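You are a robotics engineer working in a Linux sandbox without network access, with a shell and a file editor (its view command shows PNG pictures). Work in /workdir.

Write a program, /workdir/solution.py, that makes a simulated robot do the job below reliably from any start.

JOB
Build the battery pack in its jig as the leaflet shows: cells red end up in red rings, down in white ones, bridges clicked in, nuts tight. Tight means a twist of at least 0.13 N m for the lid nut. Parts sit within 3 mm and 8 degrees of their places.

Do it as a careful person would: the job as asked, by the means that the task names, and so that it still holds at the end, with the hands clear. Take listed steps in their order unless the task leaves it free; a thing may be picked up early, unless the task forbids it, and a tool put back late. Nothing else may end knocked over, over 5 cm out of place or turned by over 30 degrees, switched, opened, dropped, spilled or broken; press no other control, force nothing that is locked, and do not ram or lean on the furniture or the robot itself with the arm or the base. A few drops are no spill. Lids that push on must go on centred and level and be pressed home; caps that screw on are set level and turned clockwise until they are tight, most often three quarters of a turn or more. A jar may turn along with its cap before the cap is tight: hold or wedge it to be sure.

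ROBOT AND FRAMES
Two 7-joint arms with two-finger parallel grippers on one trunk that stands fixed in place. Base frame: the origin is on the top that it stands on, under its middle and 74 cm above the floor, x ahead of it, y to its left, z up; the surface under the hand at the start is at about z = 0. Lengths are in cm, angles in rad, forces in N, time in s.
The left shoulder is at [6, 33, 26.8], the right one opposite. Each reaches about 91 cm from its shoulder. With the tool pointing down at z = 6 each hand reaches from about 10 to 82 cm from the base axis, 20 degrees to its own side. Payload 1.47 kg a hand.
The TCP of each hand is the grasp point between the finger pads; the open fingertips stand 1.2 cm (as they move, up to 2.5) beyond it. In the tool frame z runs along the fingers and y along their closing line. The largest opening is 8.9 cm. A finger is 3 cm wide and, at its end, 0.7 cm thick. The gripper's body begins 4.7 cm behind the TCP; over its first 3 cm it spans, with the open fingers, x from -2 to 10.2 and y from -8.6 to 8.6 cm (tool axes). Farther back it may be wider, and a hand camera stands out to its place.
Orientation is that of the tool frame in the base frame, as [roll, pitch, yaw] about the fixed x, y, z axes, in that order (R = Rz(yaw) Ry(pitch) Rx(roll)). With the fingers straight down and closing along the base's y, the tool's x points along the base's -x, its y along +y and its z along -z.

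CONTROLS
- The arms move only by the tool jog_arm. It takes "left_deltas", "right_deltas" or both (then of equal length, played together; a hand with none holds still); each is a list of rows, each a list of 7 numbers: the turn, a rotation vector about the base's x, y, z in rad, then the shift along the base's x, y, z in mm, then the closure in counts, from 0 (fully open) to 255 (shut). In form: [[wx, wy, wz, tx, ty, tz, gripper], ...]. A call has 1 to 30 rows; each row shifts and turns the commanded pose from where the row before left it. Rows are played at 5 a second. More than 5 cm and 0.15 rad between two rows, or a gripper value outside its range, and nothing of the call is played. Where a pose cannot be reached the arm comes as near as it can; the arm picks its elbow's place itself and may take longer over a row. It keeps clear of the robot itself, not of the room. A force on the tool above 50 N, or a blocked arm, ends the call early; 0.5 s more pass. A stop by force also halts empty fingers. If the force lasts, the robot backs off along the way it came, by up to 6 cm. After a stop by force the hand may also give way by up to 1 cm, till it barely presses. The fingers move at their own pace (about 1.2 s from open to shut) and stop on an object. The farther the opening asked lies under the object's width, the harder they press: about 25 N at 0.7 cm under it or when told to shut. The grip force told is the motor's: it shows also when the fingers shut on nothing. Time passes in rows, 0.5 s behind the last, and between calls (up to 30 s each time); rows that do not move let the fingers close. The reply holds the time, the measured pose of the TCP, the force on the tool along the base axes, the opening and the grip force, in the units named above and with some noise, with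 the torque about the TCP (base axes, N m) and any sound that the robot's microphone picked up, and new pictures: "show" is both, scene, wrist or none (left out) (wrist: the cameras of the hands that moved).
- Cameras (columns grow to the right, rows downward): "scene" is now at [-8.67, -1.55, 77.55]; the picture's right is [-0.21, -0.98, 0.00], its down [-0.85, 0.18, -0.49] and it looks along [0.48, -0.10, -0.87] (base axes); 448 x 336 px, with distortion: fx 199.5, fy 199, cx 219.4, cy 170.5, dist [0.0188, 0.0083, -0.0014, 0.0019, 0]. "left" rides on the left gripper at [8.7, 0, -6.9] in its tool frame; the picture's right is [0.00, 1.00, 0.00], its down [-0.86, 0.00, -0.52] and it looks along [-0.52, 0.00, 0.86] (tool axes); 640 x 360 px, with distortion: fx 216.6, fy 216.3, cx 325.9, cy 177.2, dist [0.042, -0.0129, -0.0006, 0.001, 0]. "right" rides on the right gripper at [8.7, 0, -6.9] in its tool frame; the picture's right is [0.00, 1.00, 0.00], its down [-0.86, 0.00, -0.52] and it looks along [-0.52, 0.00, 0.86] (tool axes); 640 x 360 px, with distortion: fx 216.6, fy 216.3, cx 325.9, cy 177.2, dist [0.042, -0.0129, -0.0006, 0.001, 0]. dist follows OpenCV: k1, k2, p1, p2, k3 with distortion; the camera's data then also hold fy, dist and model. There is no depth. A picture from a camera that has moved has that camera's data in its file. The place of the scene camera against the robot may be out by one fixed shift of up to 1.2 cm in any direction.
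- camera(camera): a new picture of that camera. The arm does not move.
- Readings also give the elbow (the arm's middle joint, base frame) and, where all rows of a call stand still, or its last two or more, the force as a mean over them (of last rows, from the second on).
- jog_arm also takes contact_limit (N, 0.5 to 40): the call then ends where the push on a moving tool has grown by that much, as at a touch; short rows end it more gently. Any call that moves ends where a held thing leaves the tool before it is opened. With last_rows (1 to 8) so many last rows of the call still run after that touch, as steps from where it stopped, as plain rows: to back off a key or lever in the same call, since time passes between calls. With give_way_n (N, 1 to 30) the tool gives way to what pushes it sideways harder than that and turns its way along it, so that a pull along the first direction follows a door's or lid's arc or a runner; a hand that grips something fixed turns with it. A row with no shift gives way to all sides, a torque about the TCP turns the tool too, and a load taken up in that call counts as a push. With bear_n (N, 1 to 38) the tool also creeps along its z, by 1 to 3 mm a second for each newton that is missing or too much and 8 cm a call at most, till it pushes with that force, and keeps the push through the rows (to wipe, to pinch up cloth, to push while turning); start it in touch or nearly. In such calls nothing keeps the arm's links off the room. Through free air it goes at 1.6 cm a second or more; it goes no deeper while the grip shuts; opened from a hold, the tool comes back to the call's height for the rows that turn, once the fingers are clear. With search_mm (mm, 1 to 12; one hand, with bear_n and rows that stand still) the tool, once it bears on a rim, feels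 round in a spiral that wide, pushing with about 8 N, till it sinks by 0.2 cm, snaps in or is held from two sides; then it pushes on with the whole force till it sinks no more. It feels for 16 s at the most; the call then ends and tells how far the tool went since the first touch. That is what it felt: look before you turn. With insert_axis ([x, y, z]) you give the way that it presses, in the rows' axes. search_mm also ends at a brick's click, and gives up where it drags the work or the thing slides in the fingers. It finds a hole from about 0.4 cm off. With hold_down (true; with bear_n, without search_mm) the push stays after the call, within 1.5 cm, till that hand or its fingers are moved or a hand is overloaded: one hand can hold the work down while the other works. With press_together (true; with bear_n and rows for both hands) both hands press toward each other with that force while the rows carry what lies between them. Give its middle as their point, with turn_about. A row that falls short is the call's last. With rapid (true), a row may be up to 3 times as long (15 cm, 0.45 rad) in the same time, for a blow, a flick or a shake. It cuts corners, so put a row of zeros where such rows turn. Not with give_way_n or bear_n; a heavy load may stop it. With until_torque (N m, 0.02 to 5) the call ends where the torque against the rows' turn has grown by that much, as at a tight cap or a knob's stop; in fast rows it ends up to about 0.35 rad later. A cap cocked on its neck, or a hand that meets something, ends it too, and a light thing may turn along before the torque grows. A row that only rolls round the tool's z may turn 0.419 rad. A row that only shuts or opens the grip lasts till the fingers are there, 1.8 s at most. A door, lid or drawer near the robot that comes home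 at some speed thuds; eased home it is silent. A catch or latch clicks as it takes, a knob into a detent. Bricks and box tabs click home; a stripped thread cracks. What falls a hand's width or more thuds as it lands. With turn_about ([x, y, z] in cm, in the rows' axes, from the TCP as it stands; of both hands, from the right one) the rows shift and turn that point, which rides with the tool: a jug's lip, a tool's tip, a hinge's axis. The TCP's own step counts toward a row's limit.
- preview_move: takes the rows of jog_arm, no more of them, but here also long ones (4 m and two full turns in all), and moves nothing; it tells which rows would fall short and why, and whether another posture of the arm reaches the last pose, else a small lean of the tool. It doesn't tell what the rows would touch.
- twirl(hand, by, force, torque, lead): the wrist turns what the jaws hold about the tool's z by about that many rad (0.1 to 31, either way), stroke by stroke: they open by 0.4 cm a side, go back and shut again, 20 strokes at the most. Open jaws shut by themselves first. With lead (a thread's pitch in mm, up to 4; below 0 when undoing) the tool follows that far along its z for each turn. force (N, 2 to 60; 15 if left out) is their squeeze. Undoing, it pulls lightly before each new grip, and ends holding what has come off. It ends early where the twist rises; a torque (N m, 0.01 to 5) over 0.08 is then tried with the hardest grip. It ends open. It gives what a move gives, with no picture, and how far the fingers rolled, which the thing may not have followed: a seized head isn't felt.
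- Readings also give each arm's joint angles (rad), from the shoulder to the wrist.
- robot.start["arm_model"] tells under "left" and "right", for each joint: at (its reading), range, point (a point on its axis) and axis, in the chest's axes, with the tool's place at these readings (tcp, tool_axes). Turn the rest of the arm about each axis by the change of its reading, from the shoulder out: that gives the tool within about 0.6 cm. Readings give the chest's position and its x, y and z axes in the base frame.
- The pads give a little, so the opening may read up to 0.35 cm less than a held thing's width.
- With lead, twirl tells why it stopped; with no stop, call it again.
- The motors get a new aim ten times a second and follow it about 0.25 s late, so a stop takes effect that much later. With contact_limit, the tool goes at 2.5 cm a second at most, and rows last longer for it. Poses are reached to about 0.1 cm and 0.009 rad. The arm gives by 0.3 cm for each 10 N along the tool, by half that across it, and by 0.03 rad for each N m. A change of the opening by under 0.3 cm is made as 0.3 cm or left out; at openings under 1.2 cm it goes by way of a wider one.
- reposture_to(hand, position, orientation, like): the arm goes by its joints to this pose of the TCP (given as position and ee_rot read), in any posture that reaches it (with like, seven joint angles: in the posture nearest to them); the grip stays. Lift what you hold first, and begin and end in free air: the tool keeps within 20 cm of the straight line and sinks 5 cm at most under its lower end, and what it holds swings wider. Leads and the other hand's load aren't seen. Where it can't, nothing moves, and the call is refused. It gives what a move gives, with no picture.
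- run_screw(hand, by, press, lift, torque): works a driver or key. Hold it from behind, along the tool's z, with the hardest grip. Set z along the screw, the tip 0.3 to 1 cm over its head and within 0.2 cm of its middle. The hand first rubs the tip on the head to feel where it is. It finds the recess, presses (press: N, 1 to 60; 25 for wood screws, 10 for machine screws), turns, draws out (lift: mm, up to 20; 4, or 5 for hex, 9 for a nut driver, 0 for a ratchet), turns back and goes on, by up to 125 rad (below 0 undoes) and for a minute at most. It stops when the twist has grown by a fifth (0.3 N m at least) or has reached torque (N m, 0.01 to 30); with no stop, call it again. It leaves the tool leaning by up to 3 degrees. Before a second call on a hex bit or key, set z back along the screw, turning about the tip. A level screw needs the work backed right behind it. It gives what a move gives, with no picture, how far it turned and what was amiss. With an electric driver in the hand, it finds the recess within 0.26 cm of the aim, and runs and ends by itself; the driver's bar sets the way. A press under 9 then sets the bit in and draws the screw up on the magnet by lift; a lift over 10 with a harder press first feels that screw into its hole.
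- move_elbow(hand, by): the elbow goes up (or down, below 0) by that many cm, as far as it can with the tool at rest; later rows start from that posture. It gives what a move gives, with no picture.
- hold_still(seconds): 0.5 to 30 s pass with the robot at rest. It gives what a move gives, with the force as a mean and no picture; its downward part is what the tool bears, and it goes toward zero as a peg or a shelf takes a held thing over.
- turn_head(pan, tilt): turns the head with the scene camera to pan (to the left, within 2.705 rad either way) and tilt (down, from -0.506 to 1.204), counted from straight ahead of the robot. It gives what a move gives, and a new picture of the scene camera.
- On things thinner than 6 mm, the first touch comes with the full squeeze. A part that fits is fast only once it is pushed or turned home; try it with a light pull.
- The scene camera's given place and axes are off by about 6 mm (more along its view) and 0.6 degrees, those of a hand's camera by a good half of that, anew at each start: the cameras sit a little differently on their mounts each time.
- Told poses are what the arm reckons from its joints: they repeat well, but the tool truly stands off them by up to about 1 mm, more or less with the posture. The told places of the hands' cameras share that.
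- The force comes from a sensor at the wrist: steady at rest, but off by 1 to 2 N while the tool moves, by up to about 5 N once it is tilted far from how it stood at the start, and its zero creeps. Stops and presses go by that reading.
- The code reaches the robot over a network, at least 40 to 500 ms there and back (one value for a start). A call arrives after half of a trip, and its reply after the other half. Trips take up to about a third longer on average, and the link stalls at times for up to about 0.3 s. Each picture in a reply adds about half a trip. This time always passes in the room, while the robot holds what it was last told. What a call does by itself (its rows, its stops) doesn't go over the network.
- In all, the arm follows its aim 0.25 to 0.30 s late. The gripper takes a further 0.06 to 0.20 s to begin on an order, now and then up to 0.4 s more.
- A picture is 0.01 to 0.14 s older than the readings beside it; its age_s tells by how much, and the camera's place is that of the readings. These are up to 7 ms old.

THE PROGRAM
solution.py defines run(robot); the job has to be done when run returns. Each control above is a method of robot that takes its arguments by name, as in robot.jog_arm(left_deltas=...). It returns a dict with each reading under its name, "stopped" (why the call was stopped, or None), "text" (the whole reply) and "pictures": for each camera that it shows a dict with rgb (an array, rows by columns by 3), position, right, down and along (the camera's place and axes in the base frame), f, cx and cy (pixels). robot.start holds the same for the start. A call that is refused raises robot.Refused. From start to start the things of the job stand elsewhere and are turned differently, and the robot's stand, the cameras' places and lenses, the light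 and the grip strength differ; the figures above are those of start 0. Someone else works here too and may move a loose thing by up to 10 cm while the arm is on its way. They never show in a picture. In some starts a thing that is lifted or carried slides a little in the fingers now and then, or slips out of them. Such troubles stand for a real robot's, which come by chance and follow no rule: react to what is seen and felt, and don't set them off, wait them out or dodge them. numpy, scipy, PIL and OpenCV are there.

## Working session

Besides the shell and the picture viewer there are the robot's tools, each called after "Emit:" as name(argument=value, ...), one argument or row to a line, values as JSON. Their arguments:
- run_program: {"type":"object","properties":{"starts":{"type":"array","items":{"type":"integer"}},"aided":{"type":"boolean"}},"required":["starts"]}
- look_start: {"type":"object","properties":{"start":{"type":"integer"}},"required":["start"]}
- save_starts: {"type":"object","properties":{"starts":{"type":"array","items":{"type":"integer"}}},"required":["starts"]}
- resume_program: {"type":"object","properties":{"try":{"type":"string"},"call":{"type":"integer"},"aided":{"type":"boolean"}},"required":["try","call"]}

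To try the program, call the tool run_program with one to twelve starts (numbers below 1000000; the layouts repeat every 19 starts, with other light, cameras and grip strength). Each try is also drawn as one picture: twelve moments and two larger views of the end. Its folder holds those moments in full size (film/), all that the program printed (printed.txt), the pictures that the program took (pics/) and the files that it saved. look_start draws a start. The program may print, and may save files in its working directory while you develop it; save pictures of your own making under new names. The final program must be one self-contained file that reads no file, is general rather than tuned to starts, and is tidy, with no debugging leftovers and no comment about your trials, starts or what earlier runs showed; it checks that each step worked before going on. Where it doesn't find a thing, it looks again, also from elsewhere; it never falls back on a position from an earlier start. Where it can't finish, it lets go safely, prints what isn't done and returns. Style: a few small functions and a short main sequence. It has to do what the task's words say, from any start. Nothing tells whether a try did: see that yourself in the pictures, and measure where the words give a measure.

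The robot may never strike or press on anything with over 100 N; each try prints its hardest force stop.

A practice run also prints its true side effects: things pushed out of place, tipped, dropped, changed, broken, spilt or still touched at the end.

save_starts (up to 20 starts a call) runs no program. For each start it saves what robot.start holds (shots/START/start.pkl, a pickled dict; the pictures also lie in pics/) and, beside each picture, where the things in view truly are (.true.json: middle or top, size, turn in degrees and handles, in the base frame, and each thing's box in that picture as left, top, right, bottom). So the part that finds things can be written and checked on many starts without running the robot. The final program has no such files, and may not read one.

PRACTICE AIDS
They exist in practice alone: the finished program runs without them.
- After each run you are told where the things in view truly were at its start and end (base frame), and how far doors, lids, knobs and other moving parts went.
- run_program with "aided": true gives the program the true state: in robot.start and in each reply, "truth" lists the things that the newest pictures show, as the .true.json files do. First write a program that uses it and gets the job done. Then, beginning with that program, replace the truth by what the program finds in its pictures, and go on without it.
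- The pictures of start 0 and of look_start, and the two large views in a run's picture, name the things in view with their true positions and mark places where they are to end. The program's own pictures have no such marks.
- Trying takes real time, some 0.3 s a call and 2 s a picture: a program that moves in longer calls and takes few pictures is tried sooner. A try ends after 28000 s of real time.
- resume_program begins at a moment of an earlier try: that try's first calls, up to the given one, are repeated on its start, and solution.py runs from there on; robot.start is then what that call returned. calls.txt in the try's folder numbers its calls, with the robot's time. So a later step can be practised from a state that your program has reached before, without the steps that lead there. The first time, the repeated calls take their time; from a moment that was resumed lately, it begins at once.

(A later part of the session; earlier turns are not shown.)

```bash
cd /workdir && ls && wc -l src/*.py && cat build.sh
```

```text
__pycache__
build.sh
kin.py
lg.sh
lib.py
m4.pkl
mos.py
mounts.pkl
off.py
pics
runs
shots
sim.py
solution.py
src
start0
t1.py
t10.py
t11.py
t12.py
t13.py
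t14.py
t15.py
t16.py
t17.py
t18.py
t19.py
t2.py
t20.py
t21.py
t22.py
t23.py
t3.py
t4.py
t5.py
t6.py
t7.py
t8.py
t9.py
truth_all.txt
v
xlib.py
xp.py
  200 src/10_geometry.py
   61 src/20_things.py
   60 src/25_kinds.py
  219 src/30_vision.py
  185 src/40_arms.py
  132 src/50_bench.py
  190 src/60_finding.py
  111 src/70_planning.py
  137 src/80_handling.py
  139 src/90_building.py
   69 src/dev.py
 1503 total
#!/bin/bash
cd /workdir
cat src/[0-9]*.py > lib.py
if [ "$1" = dev ]; then (cat lib.py; sed "s/skip_nuts=SKIP/skip_nuts=${2:-0}/" src/dev.py) > solution.py; elif [ "$1" = final ]; then cp lib.py solution.py; fi
python3 -m py_compile lib.py solution.py
```

```bash
cd /workdir && cat src/10_geometry.py src/20_things.py src/25_kinds.py
```

```text
"""Builds the battery pack: cells, upper holder, bridges, board, lid and nuts.

Lengths are in cm, angles in rad, forces in N. A pose is a 4 x 4 matrix.
"""
import collections
import functools
import itertools

import cv2
import numpy as np
from scipy.spatial import cKDTree
from scipy.spatial.transform import Rotation

# ---------------------------------------------------------------- geometry

X, Y, Z = np.eye(3)
DOWN = np.diag([-1.0, 1.0, -1.0])


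def rot(vector):
    return cv2.Rodrigues(np.asarray(vector, float))[0]


def rotvec(matrix):
    return Rotation.from_matrix(matrix).as_rotvec()


def pose(turn=np.eye(3), place=(0, 0, 0)):
    result = np.eye(4)
    result[:3, :3], result[:3, 3] = turn, place
    return result


def shift(vector):
    return pose(place=vector)


def inv(frame):
    return pose(frame[:3, :3].T, -frame[:3, :3].T @ frame[:3, 3])


def apply(frame, points):
    return np.asarray(points, float) @ frame[:3, :3].T + frame[:3, 3]


def spin(yaw):
    return pose(rot(Z * yaw))


def raised(frame, height):
    return shift(Z * height) @ frame


def offset(a, b):
    """How far two poses lie apart, and by what angle."""
    return norm((a - b)[:3, 3]), norm(rotvec(a[:3, :3] @ b[:3, :3].T))


def nudged(frame, step, pivot):
    """The frame turned by step[3:] about the pivot and shifted by step[:3]."""
    turn = rot(step[3:])
    return pose(turn, pivot - turn @ pivot + step[:3]) @ frame


def dot(a, b):
    return np.einsum("...i,...i", a, b)


def norm(vectors):
    return np.sqrt(dot(vectors, vectors))


def unit(vectors):
    return vectors / np.maximum(norm(vectors), 1e-9)[..., None]


def angle(a, b):
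    return float(np.arccos(np.clip(unit(a) @ unit(b), -1, 1)))


def heading(vector):
    return float(np.arctan2(vector[1], vector[0]))


def circle(count):
    angles = np.arange(count) * 2 * np.pi / count
    return np.c_[np.cos(angles), np.sin(angles), np.zeros(count)]


def block(colour, half_x, half_y, low, high, x=0.0, y=0.0, corner=0.0):
    return colour, x, y, half_x, half_y, corner, low, high


def disc(colour, radius, low, high, x=0.0, y=0.0):
    return block(colour, radius, radius, low, high, x, y, radius)


def beyond_outline(x, y, half_x, half_y, corner):
    """How far points lie outside a rounded rectangle round the origin."""
    x, y = abs(x) - half_x + corner, abs(y) - half_y + corner
    return np.hypot(np.maximum(x, 0), np.maximum(y, 0)) + np.minimum(np.maximum(x, y), 0) - corner


def outline(x, y, half_x, half_y, corner, spacing):
    """Points round a rounded rectangle, and the tangents there."""
    inner = np.array([half_x - corner, half_y - corner, 0])
    count = 4 * max(3 if inner.max() < 0.01 else 1, round(corner * np.pi / 2 / spacing))
    normals = circle(count) @ rot(Z * np.pi / count).T
    points = [np.sign(normals) * inner + corner * normals] if corner else []
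    tangents = [np.cross(Z, normals)] if corner else []
    for normal in np.round(circle(4)):
        along = np.cross(Z, normal)
        half = abs(along @ inner)
        steps = max(0, round(2 * half / spacing))
        stops = ((np.arange(steps) + 0.5) / max(steps, 1) * 2 - 1) * half
        points.append(normal * (abs(normal @ inner) + corner) + np.outer(stops, along))
        tangents.append(np.tile(along, (steps, 1)))
    return np.vstack(points) + [x, y, 0], np.vstack(tangents)


class Shape:
    """A body made of upright prisms, each of one colour."""

    FACES = np.vstack([circle(16), Z, -Z])

    def __init__(self, *solids, spacing=0.25, ground="unknown"):
        self.solids, self.spacing = solids, spacing
        self.colours = np.array([solid[0] for solid in solids] + [ground])
        self.dims = np.array([solid[1:] for solid in solids], float)
        x, y, half_x, half_y, corner, low, high = self.dims.T
        self.middles = np.c_[x, y, (low + high) / 2]
        self.halves = np.c_[half_x, half_y, (high - low) / 2]
        self.offsets = self.middles @ self.FACES.T + self.halves @ abs(self.FACES).T
        self.offsets -= np.outer(corner, abs(self.FACES).sum(1) - 1)
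        self.low = (self.middles - self.halves).min(0)
        self.high = (self.middles + self.halves).max(0)
        self.middle = (self.low + self.high) / 2
        self.corners = np.vstack([self.middles + self.halves * signs for signs in itertools.product((-1, 1), repeat=3)])
        self.radius = norm(self.high - self.middle)
        self.outlines = [outline(*dims[:5], spacing * max(1, dims[2] / 12)) for dims in self.dims]

    def cast(self, eye, rays):
        """Distance, solid and face where each ray first meets the body (inf, -1 for a miss)."""
        sight = self.middles - eye
        ray, solid = np.nonzero(dot(sight, sight) - (rays @ sight.T) ** 2 < dot(self.halves, self.halves))
        slope = (rays @ self.FACES.T + 1e-9).astype("f4")[ray]
        reach = (self.offsets - self.FACES @ eye).astype("f4")[solid] / slope
        entries = np.where(slope < 0, reach, -np.inf)
        entry = entries.max(1)
        hits = np.flatnonzero((entry > 0) & (entry < np.where(slope > 0, reach, np.inf).min(1)))
        hits = hits[np.argsort(-entry[hits], kind="stable")]
        distances, (solids, faces) = np.full(len(rays), np.inf), np.full((2, len(rays)), -1)
        distances[ray[hits]], solids[ray[hits]], faces[ray[hits]] = entry[hits], solid[hits], entries[hits].argmax(1)
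        return distances, solids, faces

    def rims(self, eye):
        """Points, tangents and solids of the lines that each solid turns to the eye."""
        found = []
        for index, (dims, (points, tangents)) in enumerate(zip(self.dims, self.outlines)):
            low, high = dims[5:]
            facing = dot(tangents[:, 1::-1] * [1, -1], (eye - points)[:, :2]) > 0
            levels = [(high, facing | (eye[2] > high)), (low, facing | (eye[2] < low))][:1 + (high - low > 0.03)]
            lines = [(points[seen] + Z * level, tangents[seen]) for level, seen in levels]
            heights = np.arange(low + self.spacing / 2, high, self.spacing)
            if len(heights) and facing.any():
                around = np.sign(RIM) * (self.halves[index] - dims[4]) + dims[4] * RIM + [*dims[:2], 0]
                sight = around[:, 0] - eye[0] + 1j * (around[:, 1] - eye[1])
                bearing = np.angle(sight * np.conj(sight.mean()))
                for point in around[[bearing.argmin(), bearing.argmax()]]:
                    lines.append((point + np.outer(heights, Z), np.tile(Z, (len(heights), 1))))
            found += [(points, tangents, np.full(len(points), index)) for points, tangents in lines]
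        return [np.concatenate(column) for column in zip(*found)]

    def distance(self, points):
        """How far the nearest of the points stays from the body; below zero if it is inside."""
        x, y, z = points.T.astype("f4")[:, None] - self.middles.T.astype("f4")[..., None]
        half_x, half_y, half_z, corner = np.c_[self.halves, self.dims[:, 4]].T.astype("f4")[..., None]
        return float(np.maximum(beyond_outline(x, y, half_x, half_y, corner), abs(z) - half_z).min(initial=9.0))

    def placed(self, frame):
        """The solids as they stand at a pose that is square to the axes."""
        middles, halves = apply(frame, self.middles), self.halves @ abs(frame[:3, :3]).T
        corners = self.dims[:, 4] * abs(frame[2, 2])
        return [block(colour, half_x, half_y, z - half_z, z + half_z, x, y, corner) for colour, corner, (x, y, z),
                (half_x, half_y, half_z) in zip(self.colours, corners, middles, halves)]

    @functools.cache
    def skin(self, spacing):
        """Points spread over the body's surface."""
        found = []
        for x, y, half_x, half_y, corner, low, high in self.dims[self.halves[:, 2] > 0.015]:
            ring = outline(x, y, half_x, half_y, corner, spacing)[0]
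            found += [ring + Z * level for level in np.linspace(low, high, int((high - low) / spacing) + 2)]
            for scale in np.arange(0, 1, spacing / min(half_x, half_y)):
                found += [(ring - [x, y, 0]) * scale + [x, y, level] for level in (low, high)]
        points = np.vstack(found)
        return points[np.unique(np.round(points / spacing * 1.5), axis=0, return_index=True)[1]]


RIM = circle(96) @ rot(Z * np.pi / 96).T


# ---------------------------------------------------------------- the things of the job

COLOURS = dict(                  # of faces that look up, against the plate's grey
    orange=(1.57, 0.85, 0.39), blue=(0.46, 0.73, 1.17), brass=(1.3, 1.05, 0.55), teal=(0.48, 0.95, 0.91),
    red=(1.3, 0.54, 0.52), dark=(0.42, 0.41, 0.42), white=(1.46, 1.39, 1.3), yellow=(1.36, 1.1, 0.33),
    board=(0.29, 0.51, 0.75), rust=(0.8, 0.42, 0.24), mat=(0.62, 0.83, 1.07), plate=(1, 1, 1),
    steel=(np.nan,) * 3, unknown=(np.nan,) * 3)

PLATE = 0.8                      # top of the jig's plate
ROD_TOP, RING_TOP = 10.7, 1.68   # in the pack's frame: x along the pack, z up from the plate
ENDS = (-5.22, 5.22)
POCKETS = [(x, y) for y in (-1.75, 1.75) for x in (-2.6, 0.0, 2.6)]
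CUPS = [(x, y) for y in (-6.2, -0.7) for x in (-12.5, -17.0, -21.5)]


def lower_holder(ring_colours):
    rings = [(disc(colour, 1.26, 1.53, RING_TOP, *pocket), disc("dark", 0.96, RING_TOP, RING_TOP + 0.002, *pocket))
             for pocket, colour in zip(POCKETS, ring_colours)]
    return Shape(block("dark", 4.16, 3.03, 0, 1.53), block("dark", 6.24, 1.22, 0, 1.53),
                 *(disc("unknown", 0.2, 1.53, ROD_TOP, x) for x in ENDS), *itertools.chain(*rings))


PLATE_TOP = block("unknown", 29.93, 11.92, -0.01, 0, corner=0.8)
STANDS = [block("unknown", 0.4, 1.7, 0, 1.0, x, 0.8) for x in (13.2, 20.8)]
JIG = Shape(block("unknown", 6.65, 3.45, 0, 1.0), *(disc("unknown", 1.35, 0, 1.4, *cup) for cup in CUPS), *STANDS)
CELL = Shape(disc("teal", 0.9, 0, 5.35), disc("red", 0.9, 5.35, 6.43), disc("steel", 0.43, 6.43, 6.5),
             disc("steel", 0.8, -0.002, 0))
UPPER = Shape(block("dark", 4.1, 3.0, 0, 1.4), block("dark", 6.2, 1.2, 0, 1.4),
              *(disc("dark", 0.77, 1.4, 2.5, x) for x in ENDS),
              *(disc("unknown", 0.24, 2.5, 2.502, x) for x in ENDS),
              *(disc("unknown", 0.37, 1.4, 1.402, *pocket) for pocket in POCKETS),
              *(disc("unknown", 1.0, -0.002, 0, *pocket) for pocket in POCKETS))
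BRIDGE = Shape(block("orange", 2.48, 0.7, 0.58, 1.4, corner=0.2), block("rust", 2.48, 0.7, 0.578, 0.58, corner=0.2),
               *(disc("steel", 0.36, 0, 0.578, x) for x in (-1.75, 1.75)), spacing=0.2)
BOARD = Shape(block("board", 6.1, 2.0, 0, 0.18, corner=0.3), block("yellow", 1.0, 0.69, 0.18, 2.2, x=1.2, corner=0.15),
              *(disc("unknown", 0.25, z, z + 0.002, x) for x in ENDS for z in (-0.002, 0.18)))
LID = Shape(block("white", 6.33, 2.81, 0.15, 1.4, corner=0.6),
            block("yellow", 1.74, 1.26, 1.4, 1.402, x=-2.0), block("unknown", 1.1, 0.78, 1.4, 1.402, x=1.22, corner=0.2),
            *(disc("unknown", 0.25, 1.4, 1.402, x) for x in ENDS), *(disc("white", 0.6, 0, 0.15, x) for x in ENDS))
NUT = Shape(disc("blue", 1.08, 0.45, 1.29), disc("brass", 0.7, 0, 0.45), disc("unknown", 0.23, 1.29, 1.292), spacing=0.15)


def tip_reach(width):
    """How far the fingertips stand beyond the TCP at an opening."""
    return np.sqrt(5.5 ** 2 - (width / 2 - 0.85) ** 2) - 2.96


@functools.cache
def gripper(width):
    """The hand at an opening, in the tool frame."""
    tip, gap = tip_reach(width), width / 2
    fingers = [part for side in (-1, 1) for part in (
        block("dark", 1.5, 0.35, tip - 4.2, tip, y=side * (gap + 0.35)),
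        block("dark", 0.95, 0.62, tip - 4.6, tip - 1.0, y=side * (gap + 0.62)),
        block("dark", 1.4, 1.0, tip - 6.0, tip - 4.0, y=side * (gap + 1.1)),
        block("dark", 1.2, 2.2, -8.5, tip - 5.6, y=side * (gap * 0.7 + 3.6)))]
    return Shape(*fingers, block("white", 3.0, 5.5, -10, -4.7, corner=1), block("white", 4.2, 5.5, -28, -9, corner=3),
                 block("dark", 1.5, 2.0, -13.2, -8.3, x=-4.6), block("dark", 3.0, 1.5, -12, -7.5, x=5.5),
                 block("dark", 1.5, 2.6, -10, -5.5, x=8.8))


# ---------------------------------------------------------------- the sorts of parts, and how they can be held

UP, ROUND, OVER = np.eye(4), spin(np.pi), pose(rot(X * np.pi))
SPINS = [spin(step * np.pi / 12) for step in range(24)]
SLIDES = (0, -0.9, 0.9)

Grasp = collections.namedtuple("Grasp", "cost frame width")


def pinches(width, centre, depths, steps, slides=SLIDES, yaws=(0,), cost=0.0, end=UP):
    """Grasps across a width of a part, leaning from its top by up to so many steps of 15 degrees."""
    tilts = np.arange(-steps, steps + 1) * np.pi / 12
    return [Grasp(cost + abs(tilt) + 2 * abs(slide) + 3 * (1 - depth / depths[0]),
                  end @ shift(centre) @ spin(yaw) @ pose(DOWN @ rot(Y * tilt))
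                  @ shift([slide, 0, depth - tip_reach(width)]), width)
            for yaw, tilt, slide, depth in itertools.product(yaws, tilts, slides, depths)]


class Kind:
    """A sort of part.

    keys: the colours that give it away; rests: the ways it can lie; turns: the turns that leave it the same;
    rim: how far above its seat it may catch.
    """

    def __init__(self, name, count, shape, keys, rests, turns, rim, grasps):
        self.name, self.count, self.shape, self.keys, self.rim = name, count, shape, keys, rim
        self.rests = [raised(rest, -apply(rest, shape.corners)[:, 2].min()) for rest in rests]
        self.turns = np.array(turns)
        self.grasps = sorted(grasps, key=lambda grasp: grasp.cost)


class Part:
    """A loose part and where it was last seen."""

    def __init__(self, kind, frame):
        self.kind, self.frame = kind, frame

    @property
    def middle(self):
        return apply(self.frame, self.kind.shape.middle)


CELLS = Kind("cell", 6, CELL, ("teal", "red"), (UP, OVER, pose(rot(Y * np.pi / 2)), pose(rot(-Y * np.pi / 2))),
             SPINS, 1.3, [grasp for end in (UP, raised(OVER, 6.5))
                          for grasp in pinches(1.8, (0, 0, 5.2), (1.3, 0.5), 6, end=end)])
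UPPERS = Kind("upper holder", 1, UPPER, ("dark",), (UP,), (UP, ROUND), 4.8,
              pinches(6.05, (0, 0, 0.8), (0.55, 0.3), 2))
BRIDGES = Kind("bridge", 3, BRIDGE, ("orange",), (UP, OVER, pose(rot(X * np.pi / 2)), pose(rot(-X * np.pi / 2))),
               (UP, ROUND), 0.5, pinches(1.4, (0, 0, 1), (0.32, 0.1), 12)
               + pinches(4.96, (0, 0, 1), (0.32, 0.1), 12, yaws=(np.pi / 2,), cost=2))
BOARDS = Kind("board", 1, BOARD, ("board", "yellow"), (UP, ROUND), (UP,), 2.3,
              pinches(1.4, (1.2, 0, 1.4), (0.8, 0.4), 3, yaws=(0, np.pi))
              + pinches(2.0, (1.2, 0, 1.4), (0.8, 0.4), 3, yaws=(-np.pi / 2, np.pi / 2), cost=2))
LIDS = Kind("lid", 1, LID, ("white", "yellow"), (UP, ROUND), (UP,), 2.1,
            pinches(5.6, (0, 0, 0.8), (0.55, 0.3), 2, yaws=(0, np.pi)))
NUTS = Kind("nut", 2, NUT, ("blue",), (UP, OVER), SPINS, 0.7, pinches(2.2, (0, 0, 0.87), (0.5, 0.25), 5))
KINDS = (UPPERS, LIDS, BOARDS, CELLS, BRIDGES, NUTS)
```

```bash
cd /workdir && cat src/30_vision.py src/40_arms.py
```

```text
# ---------------------------------------------------------------- seeing

def tone(rgb):
    """Two hue figures and the brightness of colours that are told relative to the jig's grey."""
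    return np.log(np.asarray(rgb, "f4") + 0.06) @ np.array([[1, 0, 1 / 3], [-1, -1, 1 / 3], [0, 1, 1 / 3]], "f4")


TONES = {name: tone(rgb) for name, rgb in COLOURS.items()}


def likeness(tones, ideal):
    """How well tones match ideal ones, from 0 to 1, allowing for shade and for paler or deeper hues."""
    red, blue, light = np.moveaxis(ideal.astype("f4") + 1e-4, -1, 0)
    depth = np.hypot(red, blue)
    redder, bluer, lighter = tones[..., 0] - red, tones[..., 1] - blue, tones[..., 2] - light
    along = (redder * red + bluer * blue) / depth / np.maximum(0.05 + 0.28 * depth, 0.12)
    across = (redder * blue - bluer * red) / depth / (0.12 + 0.08 * depth)
    return np.exp(-0.5 * (along ** 2 + across ** 2 + (lighter / (0.3 + 0.15 * (light < -0.6))) ** 2))


def paint(shape, frame, solids, faces):
    """The tones that faces of a posed shape should have: darker the less they look up, nan if unknown."""
    shade = 0.55 * (1 - np.clip(shape.FACES @ frame[2, :3], 0, 1))[faces] * (solids >= 0)
    return np.array([TONES[colour] for colour in shape.colours])[solids] - np.outer(shade, Z)


class View:
    """A picture with its camera's pose and the bodies that may hide things in it."""

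    def __init__(self, picture, mount=np.eye(4), grey=None):
        axes = np.column_stack([picture[name] for name in ("right", "down", "along")])
        self.told = pose(rot(rotvec(axes)), picture["position"])
        self.camera = self.told @ mount
        self.focal = np.array([picture["f"], picture.get("fy", picture["f"])])
        self.centre = np.array([picture["cx"], picture["cy"]])
        self.lens = np.array(picture.get("dist", np.zeros(5)), float)
        self.rgb = cv2.GaussianBlur(np.asarray(picture["rgb"], "f4"), (0, 0), 0.6)
        self.size = np.array(self.rgb.shape[1::-1])
        self.grey = np.full(3, 138.0) if grey is None else grey
        self.hand = []
        self.scene = []

    def pixels(self, points):
        """Pixels of points that are given in the camera's frame."""
        x, y = (np.clip(points[..., axis] / np.maximum(points[..., 2], 1e-3), -2, 2) for axis in (0, 1))
        k1, k2, p1, p2, k3 = self.lens
        square = np.minimum(x * x + y * y, 3.5)
        swell = 1 + square * (k1 + square * (k2 + square * k3)) + 2 * (p2 * x + p1 * y)
        return np.stack([x * swell + square * p2, y * swell + square * p1], -1) * self.focal + self.centre

    def project(self, points):
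        return self.pixels(apply(inv(self.camera), points))

    def rays(self, pixels):
        """Directions in the base frame in which pixels look."""
        points = np.c_[(pixels - self.centre) / self.focal, np.ones(len(pixels))]
        for _ in range(5):
            points[:, :2] += (pixels - self.pixels(points)) / self.focal
        return unit(points) @ self.camera[:3, :3].T

    def shows(self, pixels, margin=3):
        return ((pixels > margin) & (pixels < self.size - 1 - margin)).all(-1)

    def colour_at(self, pixels):
        grid = np.asarray(pixels, "f4").reshape(-1, pixels.shape[-2], 2)
        found = cv2.remap(self.rgb, grid, None, cv2.INTER_LINEAR, borderMode=cv2.BORDER_REPLICATE)
        return found.reshape(*pixels.shape[:-1], 3) / self.grey.astype("f4")

    def depth(self, rays, bodies):
        """How far each ray runs before it meets one of the bodies."""
        nearest = np.full(len(rays), np.inf)
        for shape, frame in bodies:
            sight = apply(frame, shape.middle) - self.camera[:3, 3]
            near = sight @ sight - (rays @ sight) ** 2 < shape.radius ** 2
            if near.any():
                eye = apply(inv(frame), self.camera[:3, 3])
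                nearest[near] = np.minimum(nearest[near], shape.cast(eye, rays[near] @ frame[:3, :3])[0])
        return nearest

    def balance(self, points):
        """Takes the plate's grey from those of the points that show it."""
        pixels = self.project(points)
        colours = self.colour_at(pixels)[self.shows(pixels)] * self.grey
        tones = tone(colours / 138)
        plain = (norm(tones[:, :2]) < 0.25) & (tones[:, 2] > -0.55)
        if plain.sum() > 40:
            self.grey = np.median(colours[plain], 0)

    def unexplained(self, colour):
        """Two layers: how well each pixel matches the colour, and whether it is free of known bodies."""
        free = np.ones(self.rgb.shape[:2], "u1")
        for index, (shape, frame) in enumerate(self.hand + self.scene):
            for name, dims, (ring, _) in zip(shape.colours, shape.dims, shape.outlines):
                points = apply(inv(self.camera) @ frame, np.vstack([ring + Z * level for level in dims[5:]]))
                if (index < len(self.hand) or name == colour) and points[:, 2].min() > 0.5:
                    cv2.fillConvexPoly(free, cv2.convexHull(self.pixels(points).round().astype("i4")), 0)
        free = cv2.erode(free, np.ones((3, 3), "u1"))
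        tones = tone(self.rgb / self.grey)
        shades = (0, 0.6) if colour in ("teal", "red", "orange") else (0,)
        match = np.max([likeness(tones, TONES[colour] - shade * Z) for shade in shades], 0)
        match *= match > np.maximum(likeness(tones, TONES["mat"]), likeness(tones, TONES["plate"] - 0.1 * Z))
        return np.dstack([match * free, free]).astype("f4")

    def sees(self, points, slack=0.25):
        """Which points lie in the picture with nothing known in front of them."""
        sight = points - self.camera[:3, 3]
        free = self.depth(unit(sight), self.hand + self.scene) > norm(sight) - slack
        return free & self.shows(self.project(points))


def visible_edges(shape, view, frame):
    """Edge points of a posed shape that show in a view, their normals there and the tones to each side."""
    eye = apply(inv(frame), view.camera[:3, 3])
    points, tangents, owner = shape.rims(eye)
    sight, distance = unit(points - eye), norm(points - eye)
    across = unit(np.cross(sight, tangents)) / view.focal[0]
    rays = np.vstack([sight + across * step for step in (-2.2, -0.7, 0.7, 2.2)])
    depths, solids, faces = (found.reshape(4, -1) for found in shape.cast(eye, rays))
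    colour, capped = shape.colours[solids], faces >= 16
    crease = (capped[1] != capped[2]) & (capped[0] == capped[1]) & (capped[2] == capped[3])
    crease &= (colour[0] == colour[1]) & (colour[2] == colour[3]) & (colour[1] != "unknown")
    keep = ((colour[1] != colour[2]) | crease) & (solids[1:3] == owner).any(0)
    keep &= ((solids == owner) | (depths > distance - 0.35))[1:3].all(0)
    points, tangents, across = points[keep], tangents[keep], across[keep] * distance[keep, None]
    pixels = view.project(apply(frame, points))
    along = unit(view.project(apply(frame, points + 0.01 * tangents)) - pixels)
    normals = along[:, ::-1] * [1, -1]
    normals *= np.sign(((view.project(apply(frame, points + across)) - pixels) * normals).sum(1))[:, None]
    free = view.sees(apply(frame, np.vstack([points - 2 * across, points + 2 * across]))).reshape(2, -1).all(0)
    before, after = (paint(shape, frame, solids[side], faces[side])[keep][free] for side in (1, 2))
    return points[free], pixels[free], normals[free], before, after


def match_edges(shape, view, frame, reach):
    """Finds each visible edge point's edge in the picture, within reach pixels along its normal."""
    points, pixels, normals, before, after = visible_edges(shape, view, frame)
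    if not len(points):
        return points, pixels, normals, np.zeros(0)
    steps = np.arange(-2 * reach - 4, 2 * reach + 5) / 2
    line, along = pixels[:, None] + steps[:, None] * normals[:, None], normals[:, None, ::-1] * [1, -1]
    profile = sum(view.colour_at(line + side * along) for side in (-1, 0, 1)) / 3
    tones, roots = tone(profile), np.sqrt(profile)
    slope = norm(roots[:, 5:-3] - roots[:, 3:-5])
    fitting = np.ones_like(slope)
    for ideal, own, other in ((before, tones[:, :-8], tones[:, 8:]), (after, tones[:, 8:], tones[:, :-8])):
        here, there = likeness(own, ideal[:, None]), likeness(other, ideal[:, None])
        fitting *= np.nan_to_num((0.1 + 0.9 * np.sqrt(here)) * np.clip(1 + 2 * (here - there), 0.1, 1), nan=1.0)
    peak = np.pad((slope[:, 1:-1] >= slope[:, :-2]) & (slope[:, 1:-1] > slope[:, 2:]), ((0, 0), (1, 1)))
    merit = peak * fitting * slope / (slope + 0.08)
    best = np.clip((merit * np.exp(-0.5 * (steps[4:-4] / reach) ** 2)).argmax(1), 1, slope.shape[1] - 2)
    rows = np.arange(len(points))
    sharp = norm(profile[:, 5:-3] - profile[:, 3:-5])
    left, middle, right = (sharp[rows, best + step] for step in (-1, 0, 1))
    fine = np.clip(0.5 * (left - right) / np.minimum(left - 2 * middle + right, -1e-6), -1, 1)
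    return points, pixels + (steps[best + 4] + fine / 2)[:, None] * normals, normals, merit[rows, best]


def adjust(shape, views, place, spread, reaches):
    """Fits numbers to the pictures. place(numbers) gives the shape's pose and each view's camera."""
    def misses(numbers):
        frame, cameras = place(numbers)
        return np.concatenate([((view.pixels(apply(inv(camera) @ frame, points)) - found) * normals).sum(1)
                               for view, camera, (points, found, normals, _) in zip(views, cameras, matches)])

    numbers, spread = np.zeros(len(spread)), np.asarray(spread, float)
    free = np.flatnonzero(spread)
    for reach in reaches:
        frame, cameras = place(numbers)
        for view, camera in zip(views, cameras):
            view.camera = camera
        matches = [match_edges(shape, view, frame, reach) for view in views]
        merit = np.concatenate([match[3] for match in matches])
        if len(merit) < 8:
            return numbers, 0.0
        miss = misses(numbers)
        slopes = np.array([misses(numbers + 1e-3 * step) - miss for step in np.eye(len(spread))[free]]).T / 1e-3
        change = np.zeros(len(free))
        for scale in np.linspace(reach / 2, max(0.4, reach / 6), 5):
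            weight = merit / (1 + ((miss + slopes @ change) / scale) ** 2) ** 2
            change = -np.linalg.solve(slopes.T @ (weight[:, None] * slopes) + np.diag(spread[free] ** -2),
                                      slopes.T @ (weight * miss) + numbers[free] / spread[free] ** 2)
        numbers[free] += change
    return numbers, float(np.mean(np.minimum(merit / 0.3, 1) * np.exp(-0.5 * (miss + slopes @ change) ** 2)))


def fit(shape, views, frame, spread, reaches=(6, 3, 2), axes=np.eye(3)):
    """The pose near frame that the pictures show, and the share of its edges that they bear out.

    The spread tells how freely it may shift along and turn about each of the axes.
    """
    def place(numbers):
        step = np.r_[axes @ numbers[:3], axes @ numbers[3:]]
        return nudged(frame, step, apply(frame, shape.middle)), [view.camera for view in views]

    numbers, support = adjust(shape, views, place, spread, reaches)
    return place(numbers)[0], support


def colouring(shape, views, frame):
    """How well the pictures show each of the shape's main colours at a pose, from 0 to 1."""
    matches, colours = [np.zeros(0)], [[]]
    for view in views:
        corners = view.project(apply(frame, list(itertools.product(*zip(shape.low, shape.high)))))
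        low, high = np.maximum(corners.min(0), 2), np.minimum(corners.max(0), view.size - 3)
        if (high - low).min() < 2:
            continue
        step = max(1.0, np.sqrt(np.prod(high - low) / 1500))
        pixels = np.mgrid[low[0]:high[0]:step, low[1]:high[1]:step].reshape(2, -1).T
        rays = view.rays(pixels)
        distance, solids, faces = shape.cast(apply(inv(frame), view.camera[:3, 3]), rays @ frame[:3, :3])
        match = likeness(tone(view.colour_at(pixels)), paint(shape, frame, solids, faces))
        seen = (view.depth(rays, view.hand + view.scene) > distance - 0.25) & np.isfinite(match)
        matches.append(np.minimum(match[seen] / 0.3, 1))
        colours.append(shape.colours[solids[seen]])
    matches, colours = np.concatenate(matches), np.concatenate(colours)
    shares = [matches[colours == colour].mean() for colour in set(colours) if np.mean(colours == colour) > 0.06]
    return float(np.prod(shares) ** (1 / len(shares))) if len(matches) > 20 else 0.0


# ---------------------------------------------------------------- the arms

OPEN = 8.89
CRUISE = 13.5                    # what passes above this height clears all that stands on the table
EYE, GAZE = np.array([8.7, 0, -6.9]), np.array([-0.24, 0, 0.97])    # the hand camera and its freest direction
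MAST = np.array([[0, 0, 2, 5.5], [4, 0, 8, 4.5], *np.linspace([0, 0, 12, 2.5], [-16, 0, 75, 2.5], 12)])


class Trouble(Exception):
    """A step did not work."""


def gaps(balls, others):
    """The narrowest gap between two sets of balls, each ball as x, y, z and radius."""
    apart = norm(balls[..., :, None, :3] - others[..., None, :, :3])
    return (apart - balls[..., :, None, 3] - others[..., None, :, 3]).min((-1, -2))


class Chain:
    """An arm's kinematics, for many postures at once."""

    def __init__(self, model, chest):
        self.at, (self.lows, self.highs) = np.array(model["at"]), np.array(model["range"]).T
        self.points = points = apply(chest, model["point"])
        self.axes = axes = unit(np.array(model["axis"]) @ chest[:3, :3].T)
        self.tool = chest @ pose(rot(rotvec(np.array(model["tool_axes"]).T)), model["tcp"])
        back = axes[4] * np.sign(axes[4] @ (points[3] - points[4]))
        hand = [((0, 0, -14), 5.5), ((0, -3, -7), 4), ((0, 3, -7), 4), ((8.8, 0, -7.5), 2.8), ((0, 0, 0), 2.5)]
        balls = [*((0, points[0] * [1, 1, share], 5.5) for share in (0.1, 0.35, 0.6)),
                 *((0, points[0] + side * axes[1], 5.3) for side in (-5.5, 0, 5.5)),
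                 *((2, points[1] + share * (points[2] - points[1]), 6) for share in (0.4, 0.7, 1)),
                 *((3, points[3] + side * axes[3], 5.5) for side in (-4, 4)),
                 *((4, points[4] + length * back, 5.5) for length in (32, 24, 16, 8)),
                 (4, points[4], 6), (6, apply(self.tool, -22 * Z), 5),
                 *((6, apply(self.tool, centre), radius) for centre, radius in hand)]
        self.carriers, self.centres, self.radii = (np.array(column) for column in zip(*balls))

    def links(self, joints):
        """How each link has moved from the model's posture."""
        turns = ((joints - self.at)[..., None] * self.axes).reshape(-1, 3)
        links = np.tile(np.eye(4), (len(joints), 7, 1, 1))
        links[..., :3, :3] = Rotation.from_rotvec(turns).as_matrix().reshape(-1, 7, 3, 3)
        links[..., :3, 3] = self.points - (links[..., :3, :3] @ self.points[..., None])[..., 0]
        for index in range(1, 7):
            links[:, index] = links[:, index - 1] @ links[:, index]
        return links

    def tools(self, joints):
        return self.links(joints)[:, 6] @ self.tool

    def balls(self, joints):
        """Balls that fill the arm, from its foot to its fingers."""
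        links = self.links(joints)[:, self.carriers]
        centres = (links[..., :3, :3] @ self.centres[..., None])[..., 0] + links[..., :3, 3]
        return np.dstack([centres, np.tile(self.radii, (len(joints), 1))])

    def solve(self, goals, joints, rounds, easing=0.0):
        """Postures near the given ones that reach the goals, and which of them do."""
        for index in range(rounds):
            links = self.links(joints)
            tools, axes = links[:, 6] @ self.tool, (links[..., :3, :3] @ self.axes[..., None])[..., 0]
            points = (links[..., :3, :3] @ self.points[..., None])[..., 0] + links[..., :3, 3]
            miss = np.c_[(goals - tools)[:, :3, 3] / 50, rotvec(goals[:, :3, :3] @ tools[:, :3, :3].swapaxes(1, 2))]
            slopes = np.dstack([np.cross(axes, tools[:, None, :3, 3] - points) / 50, axes])
            ease = -easing * (index < rounds - 3) * joints * [0, 0, 1, 0, 0.4, 0, 0]
            wanted = miss[..., None] - slopes.swapaxes(1, 2) @ ease[..., None]
            step = ease + (slopes @ np.linalg.solve(slopes.swapaxes(1, 2) @ slopes + 1e-4 * np.eye(6), wanted))[..., 0]
            joints = joints + step / np.maximum(abs(step).max(1, keepdims=True) / 0.4, 1)
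        return joints, norm(miss) < 0.01

    def postures(self, goals):
        """Postures with the elbow up that reach the goals, and which of them do."""
        wrists = goals[:, :3, 3] - 25 * goals[:, :3, 2] - self.points[0]
        joints = np.tile([0, -0.1, 0, 2.2, 0, 1.0, 0], (len(goals), 1))
        joints[:, 0] = np.arctan2(wrists[:, 1], wrists[:, 0]) * self.axes[0, 2]
        left = self.tools(joints)[:, :3, :3].swapaxes(1, 2) @ goals[:, :3, :3]
        turn = np.arctan2(left[:, 1, 0] - left[:, 0, 1], left[:, 0, 0] + left[:, 1, 1])
        joints[:, 6] = turn * np.sign(self.axes[6] @ self.tool[:3, 2])
        joints, reached = self.solve(goals, joints, 16, easing=0.7)
        joints[:, 6] = (joints[:, 6] + np.pi) % (2 * np.pi) - np.pi
        return joints, reached

    def strain(self, joints, others):
        """How awkward each posture is: inf where a joint is at its end or the arm would meet something."""
        balls = self.balls(joints)
        play = np.minimum(joints - self.lows, self.highs - joints)
        room = np.minimum.reduce([gaps(balls[:, 15:], balls[:, :8]), gaps(balls[:, 6:], others),
                                  (balls[:, 6:18, 2] - balls[:, 6:18, 3]).min(1) - 8])
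        strain = 3 * np.exp(-play / 0.12).sum(1) + 3 * np.exp(-np.maximum(room, 0) / 1.5)
        elbow, wrist = balls[:, 9:11, :3].mean(1) - self.points[0], balls[:, 15, :3] - self.points[0]
        strain += ((elbow * unit(np.cross(Z, wrist))).sum(1) / 14) ** 2 + 0.2 * joints[:, 4] ** 2
        strain += 2 * np.maximum(0, -0.6 - joints[:, 1]) ** 2 + 3 * np.maximum(0, 0.7 - joints[:, 3])
        return np.where((play.min(1) > 0.07) & (room > 0), strain, np.inf)


class Arm:
    """One arm with its hand and camera. Both arms share the dict of the latest readings."""

    def __init__(self, robot, side, readings):
        self.robot, self.side, self.readings = robot, side, readings
        chest = pose(np.array(readings["chest axes"]).T, readings["chest position"])
        self.chain = Chain(readings["arm_model"][side], chest)
        self.outward = np.sign(self.chain.points[0, 1])
        self.mount, self.grey = np.eye(4), None
        self.closure = 0
        self.other = None
        self.load = None         # the held part, with its pose in the tool frame
        self.parked = False
        self.heard = ""

    def read(self, name):
        return np.array(self.readings[f"{self.side}_{name}"])

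    @property
    def tool(self):
        return pose(Rotation.from_euler("xyz", self.read("ee_rot")).as_matrix(), self.read("position"))

    @property
    def joints(self):
        return self.read("joint angles")[None]

    @property
    def width(self):
        return float(self.read("gripper_width"))

    @property
    def hand(self):
        return gripper(round(self.width, 1))

    @property
    def held(self):
        """The pose of the part in the hand."""
        return self.tool @ self.load.frame

    @property
    def rest(self):
        """A posture out of the other arm's way."""
        swing = (1.0 if self.outward > 0 else -0.25) * self.chain.axes[0, 2]
        return np.array([[swing, -0.3, 0, 1.85, 0, 1.6, np.clip(self.joints[0, 6], -2, 2)]])

    def hull(self):
        """Points on the hand and its load, in the tool frame."""
        load = [apply(self.load.frame, self.load.kind.shape.corners)] if self.load else []
        return np.vstack([gripper(OPEN).corners, gripper(1.0).corners, *load])

    def call(self, control, **arguments):
        reply = getattr(self.robot, control)(**arguments)
        self.readings.update({"pictures": {}, **reply})
        self.heard += "".join(line for line in reply["text"].splitlines() if line.startswith("heard"))
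        self.parked = False
        return reply

    def play(self, steps, show="none", **options):
        """Plays steps of turn and shift. Tells why they were stopped, if they were."""
        rows = [[*map(float, step * np.repeat([1, 10], 3)), self.closure] for step in steps]
        while rows:
            deltas, rows = {f"{self.side}_deltas": rows[:30]}, rows[30:]
            stopped = self.call("jog_arm", **deltas, show="none" if rows else show, **options)["stopped"]
            if stopped:
                return stopped
        return None

    def glide(self, *frames, pace=4.0, **options):
        """Moves the tool through poses in straight lines, by at most pace cm a row."""
        steps = []
        for last, frame in zip((self.tool, *frames), frames):
            step = np.r_[rotvec(frame[:3, :3] @ last[:3, :3].T), (frame - last)[:3, 3]]
            count = int(max(norm(step[:3]) / 0.145, norm(step[3:]) / pace)) + 1
            steps += [step / count] * count
        return self.play(steps + [np.zeros(6)], **options)

    def aim_width(self, width):
        """Sets the opening that the next rows ask for; 0 shuts the fingers."""
        self.closure = int(np.clip(round(253.3 * (1 - width / OPEN)), 0, 255)) if width else 255

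    def set_width(self, width, **options):
        self.aim_width(width)
        return self.play([np.zeros(6)] * 2, **options)

    def reposture(self, frame, joints):
        turn = Rotation.from_matrix(frame[:3, :3]).as_euler("xyz")
        return self.call("reposture_to", hand=self.side, position=frame[:3, 3].tolist(), orientation=turn.tolist(),
                         like=joints.tolist())["stopped"]
```

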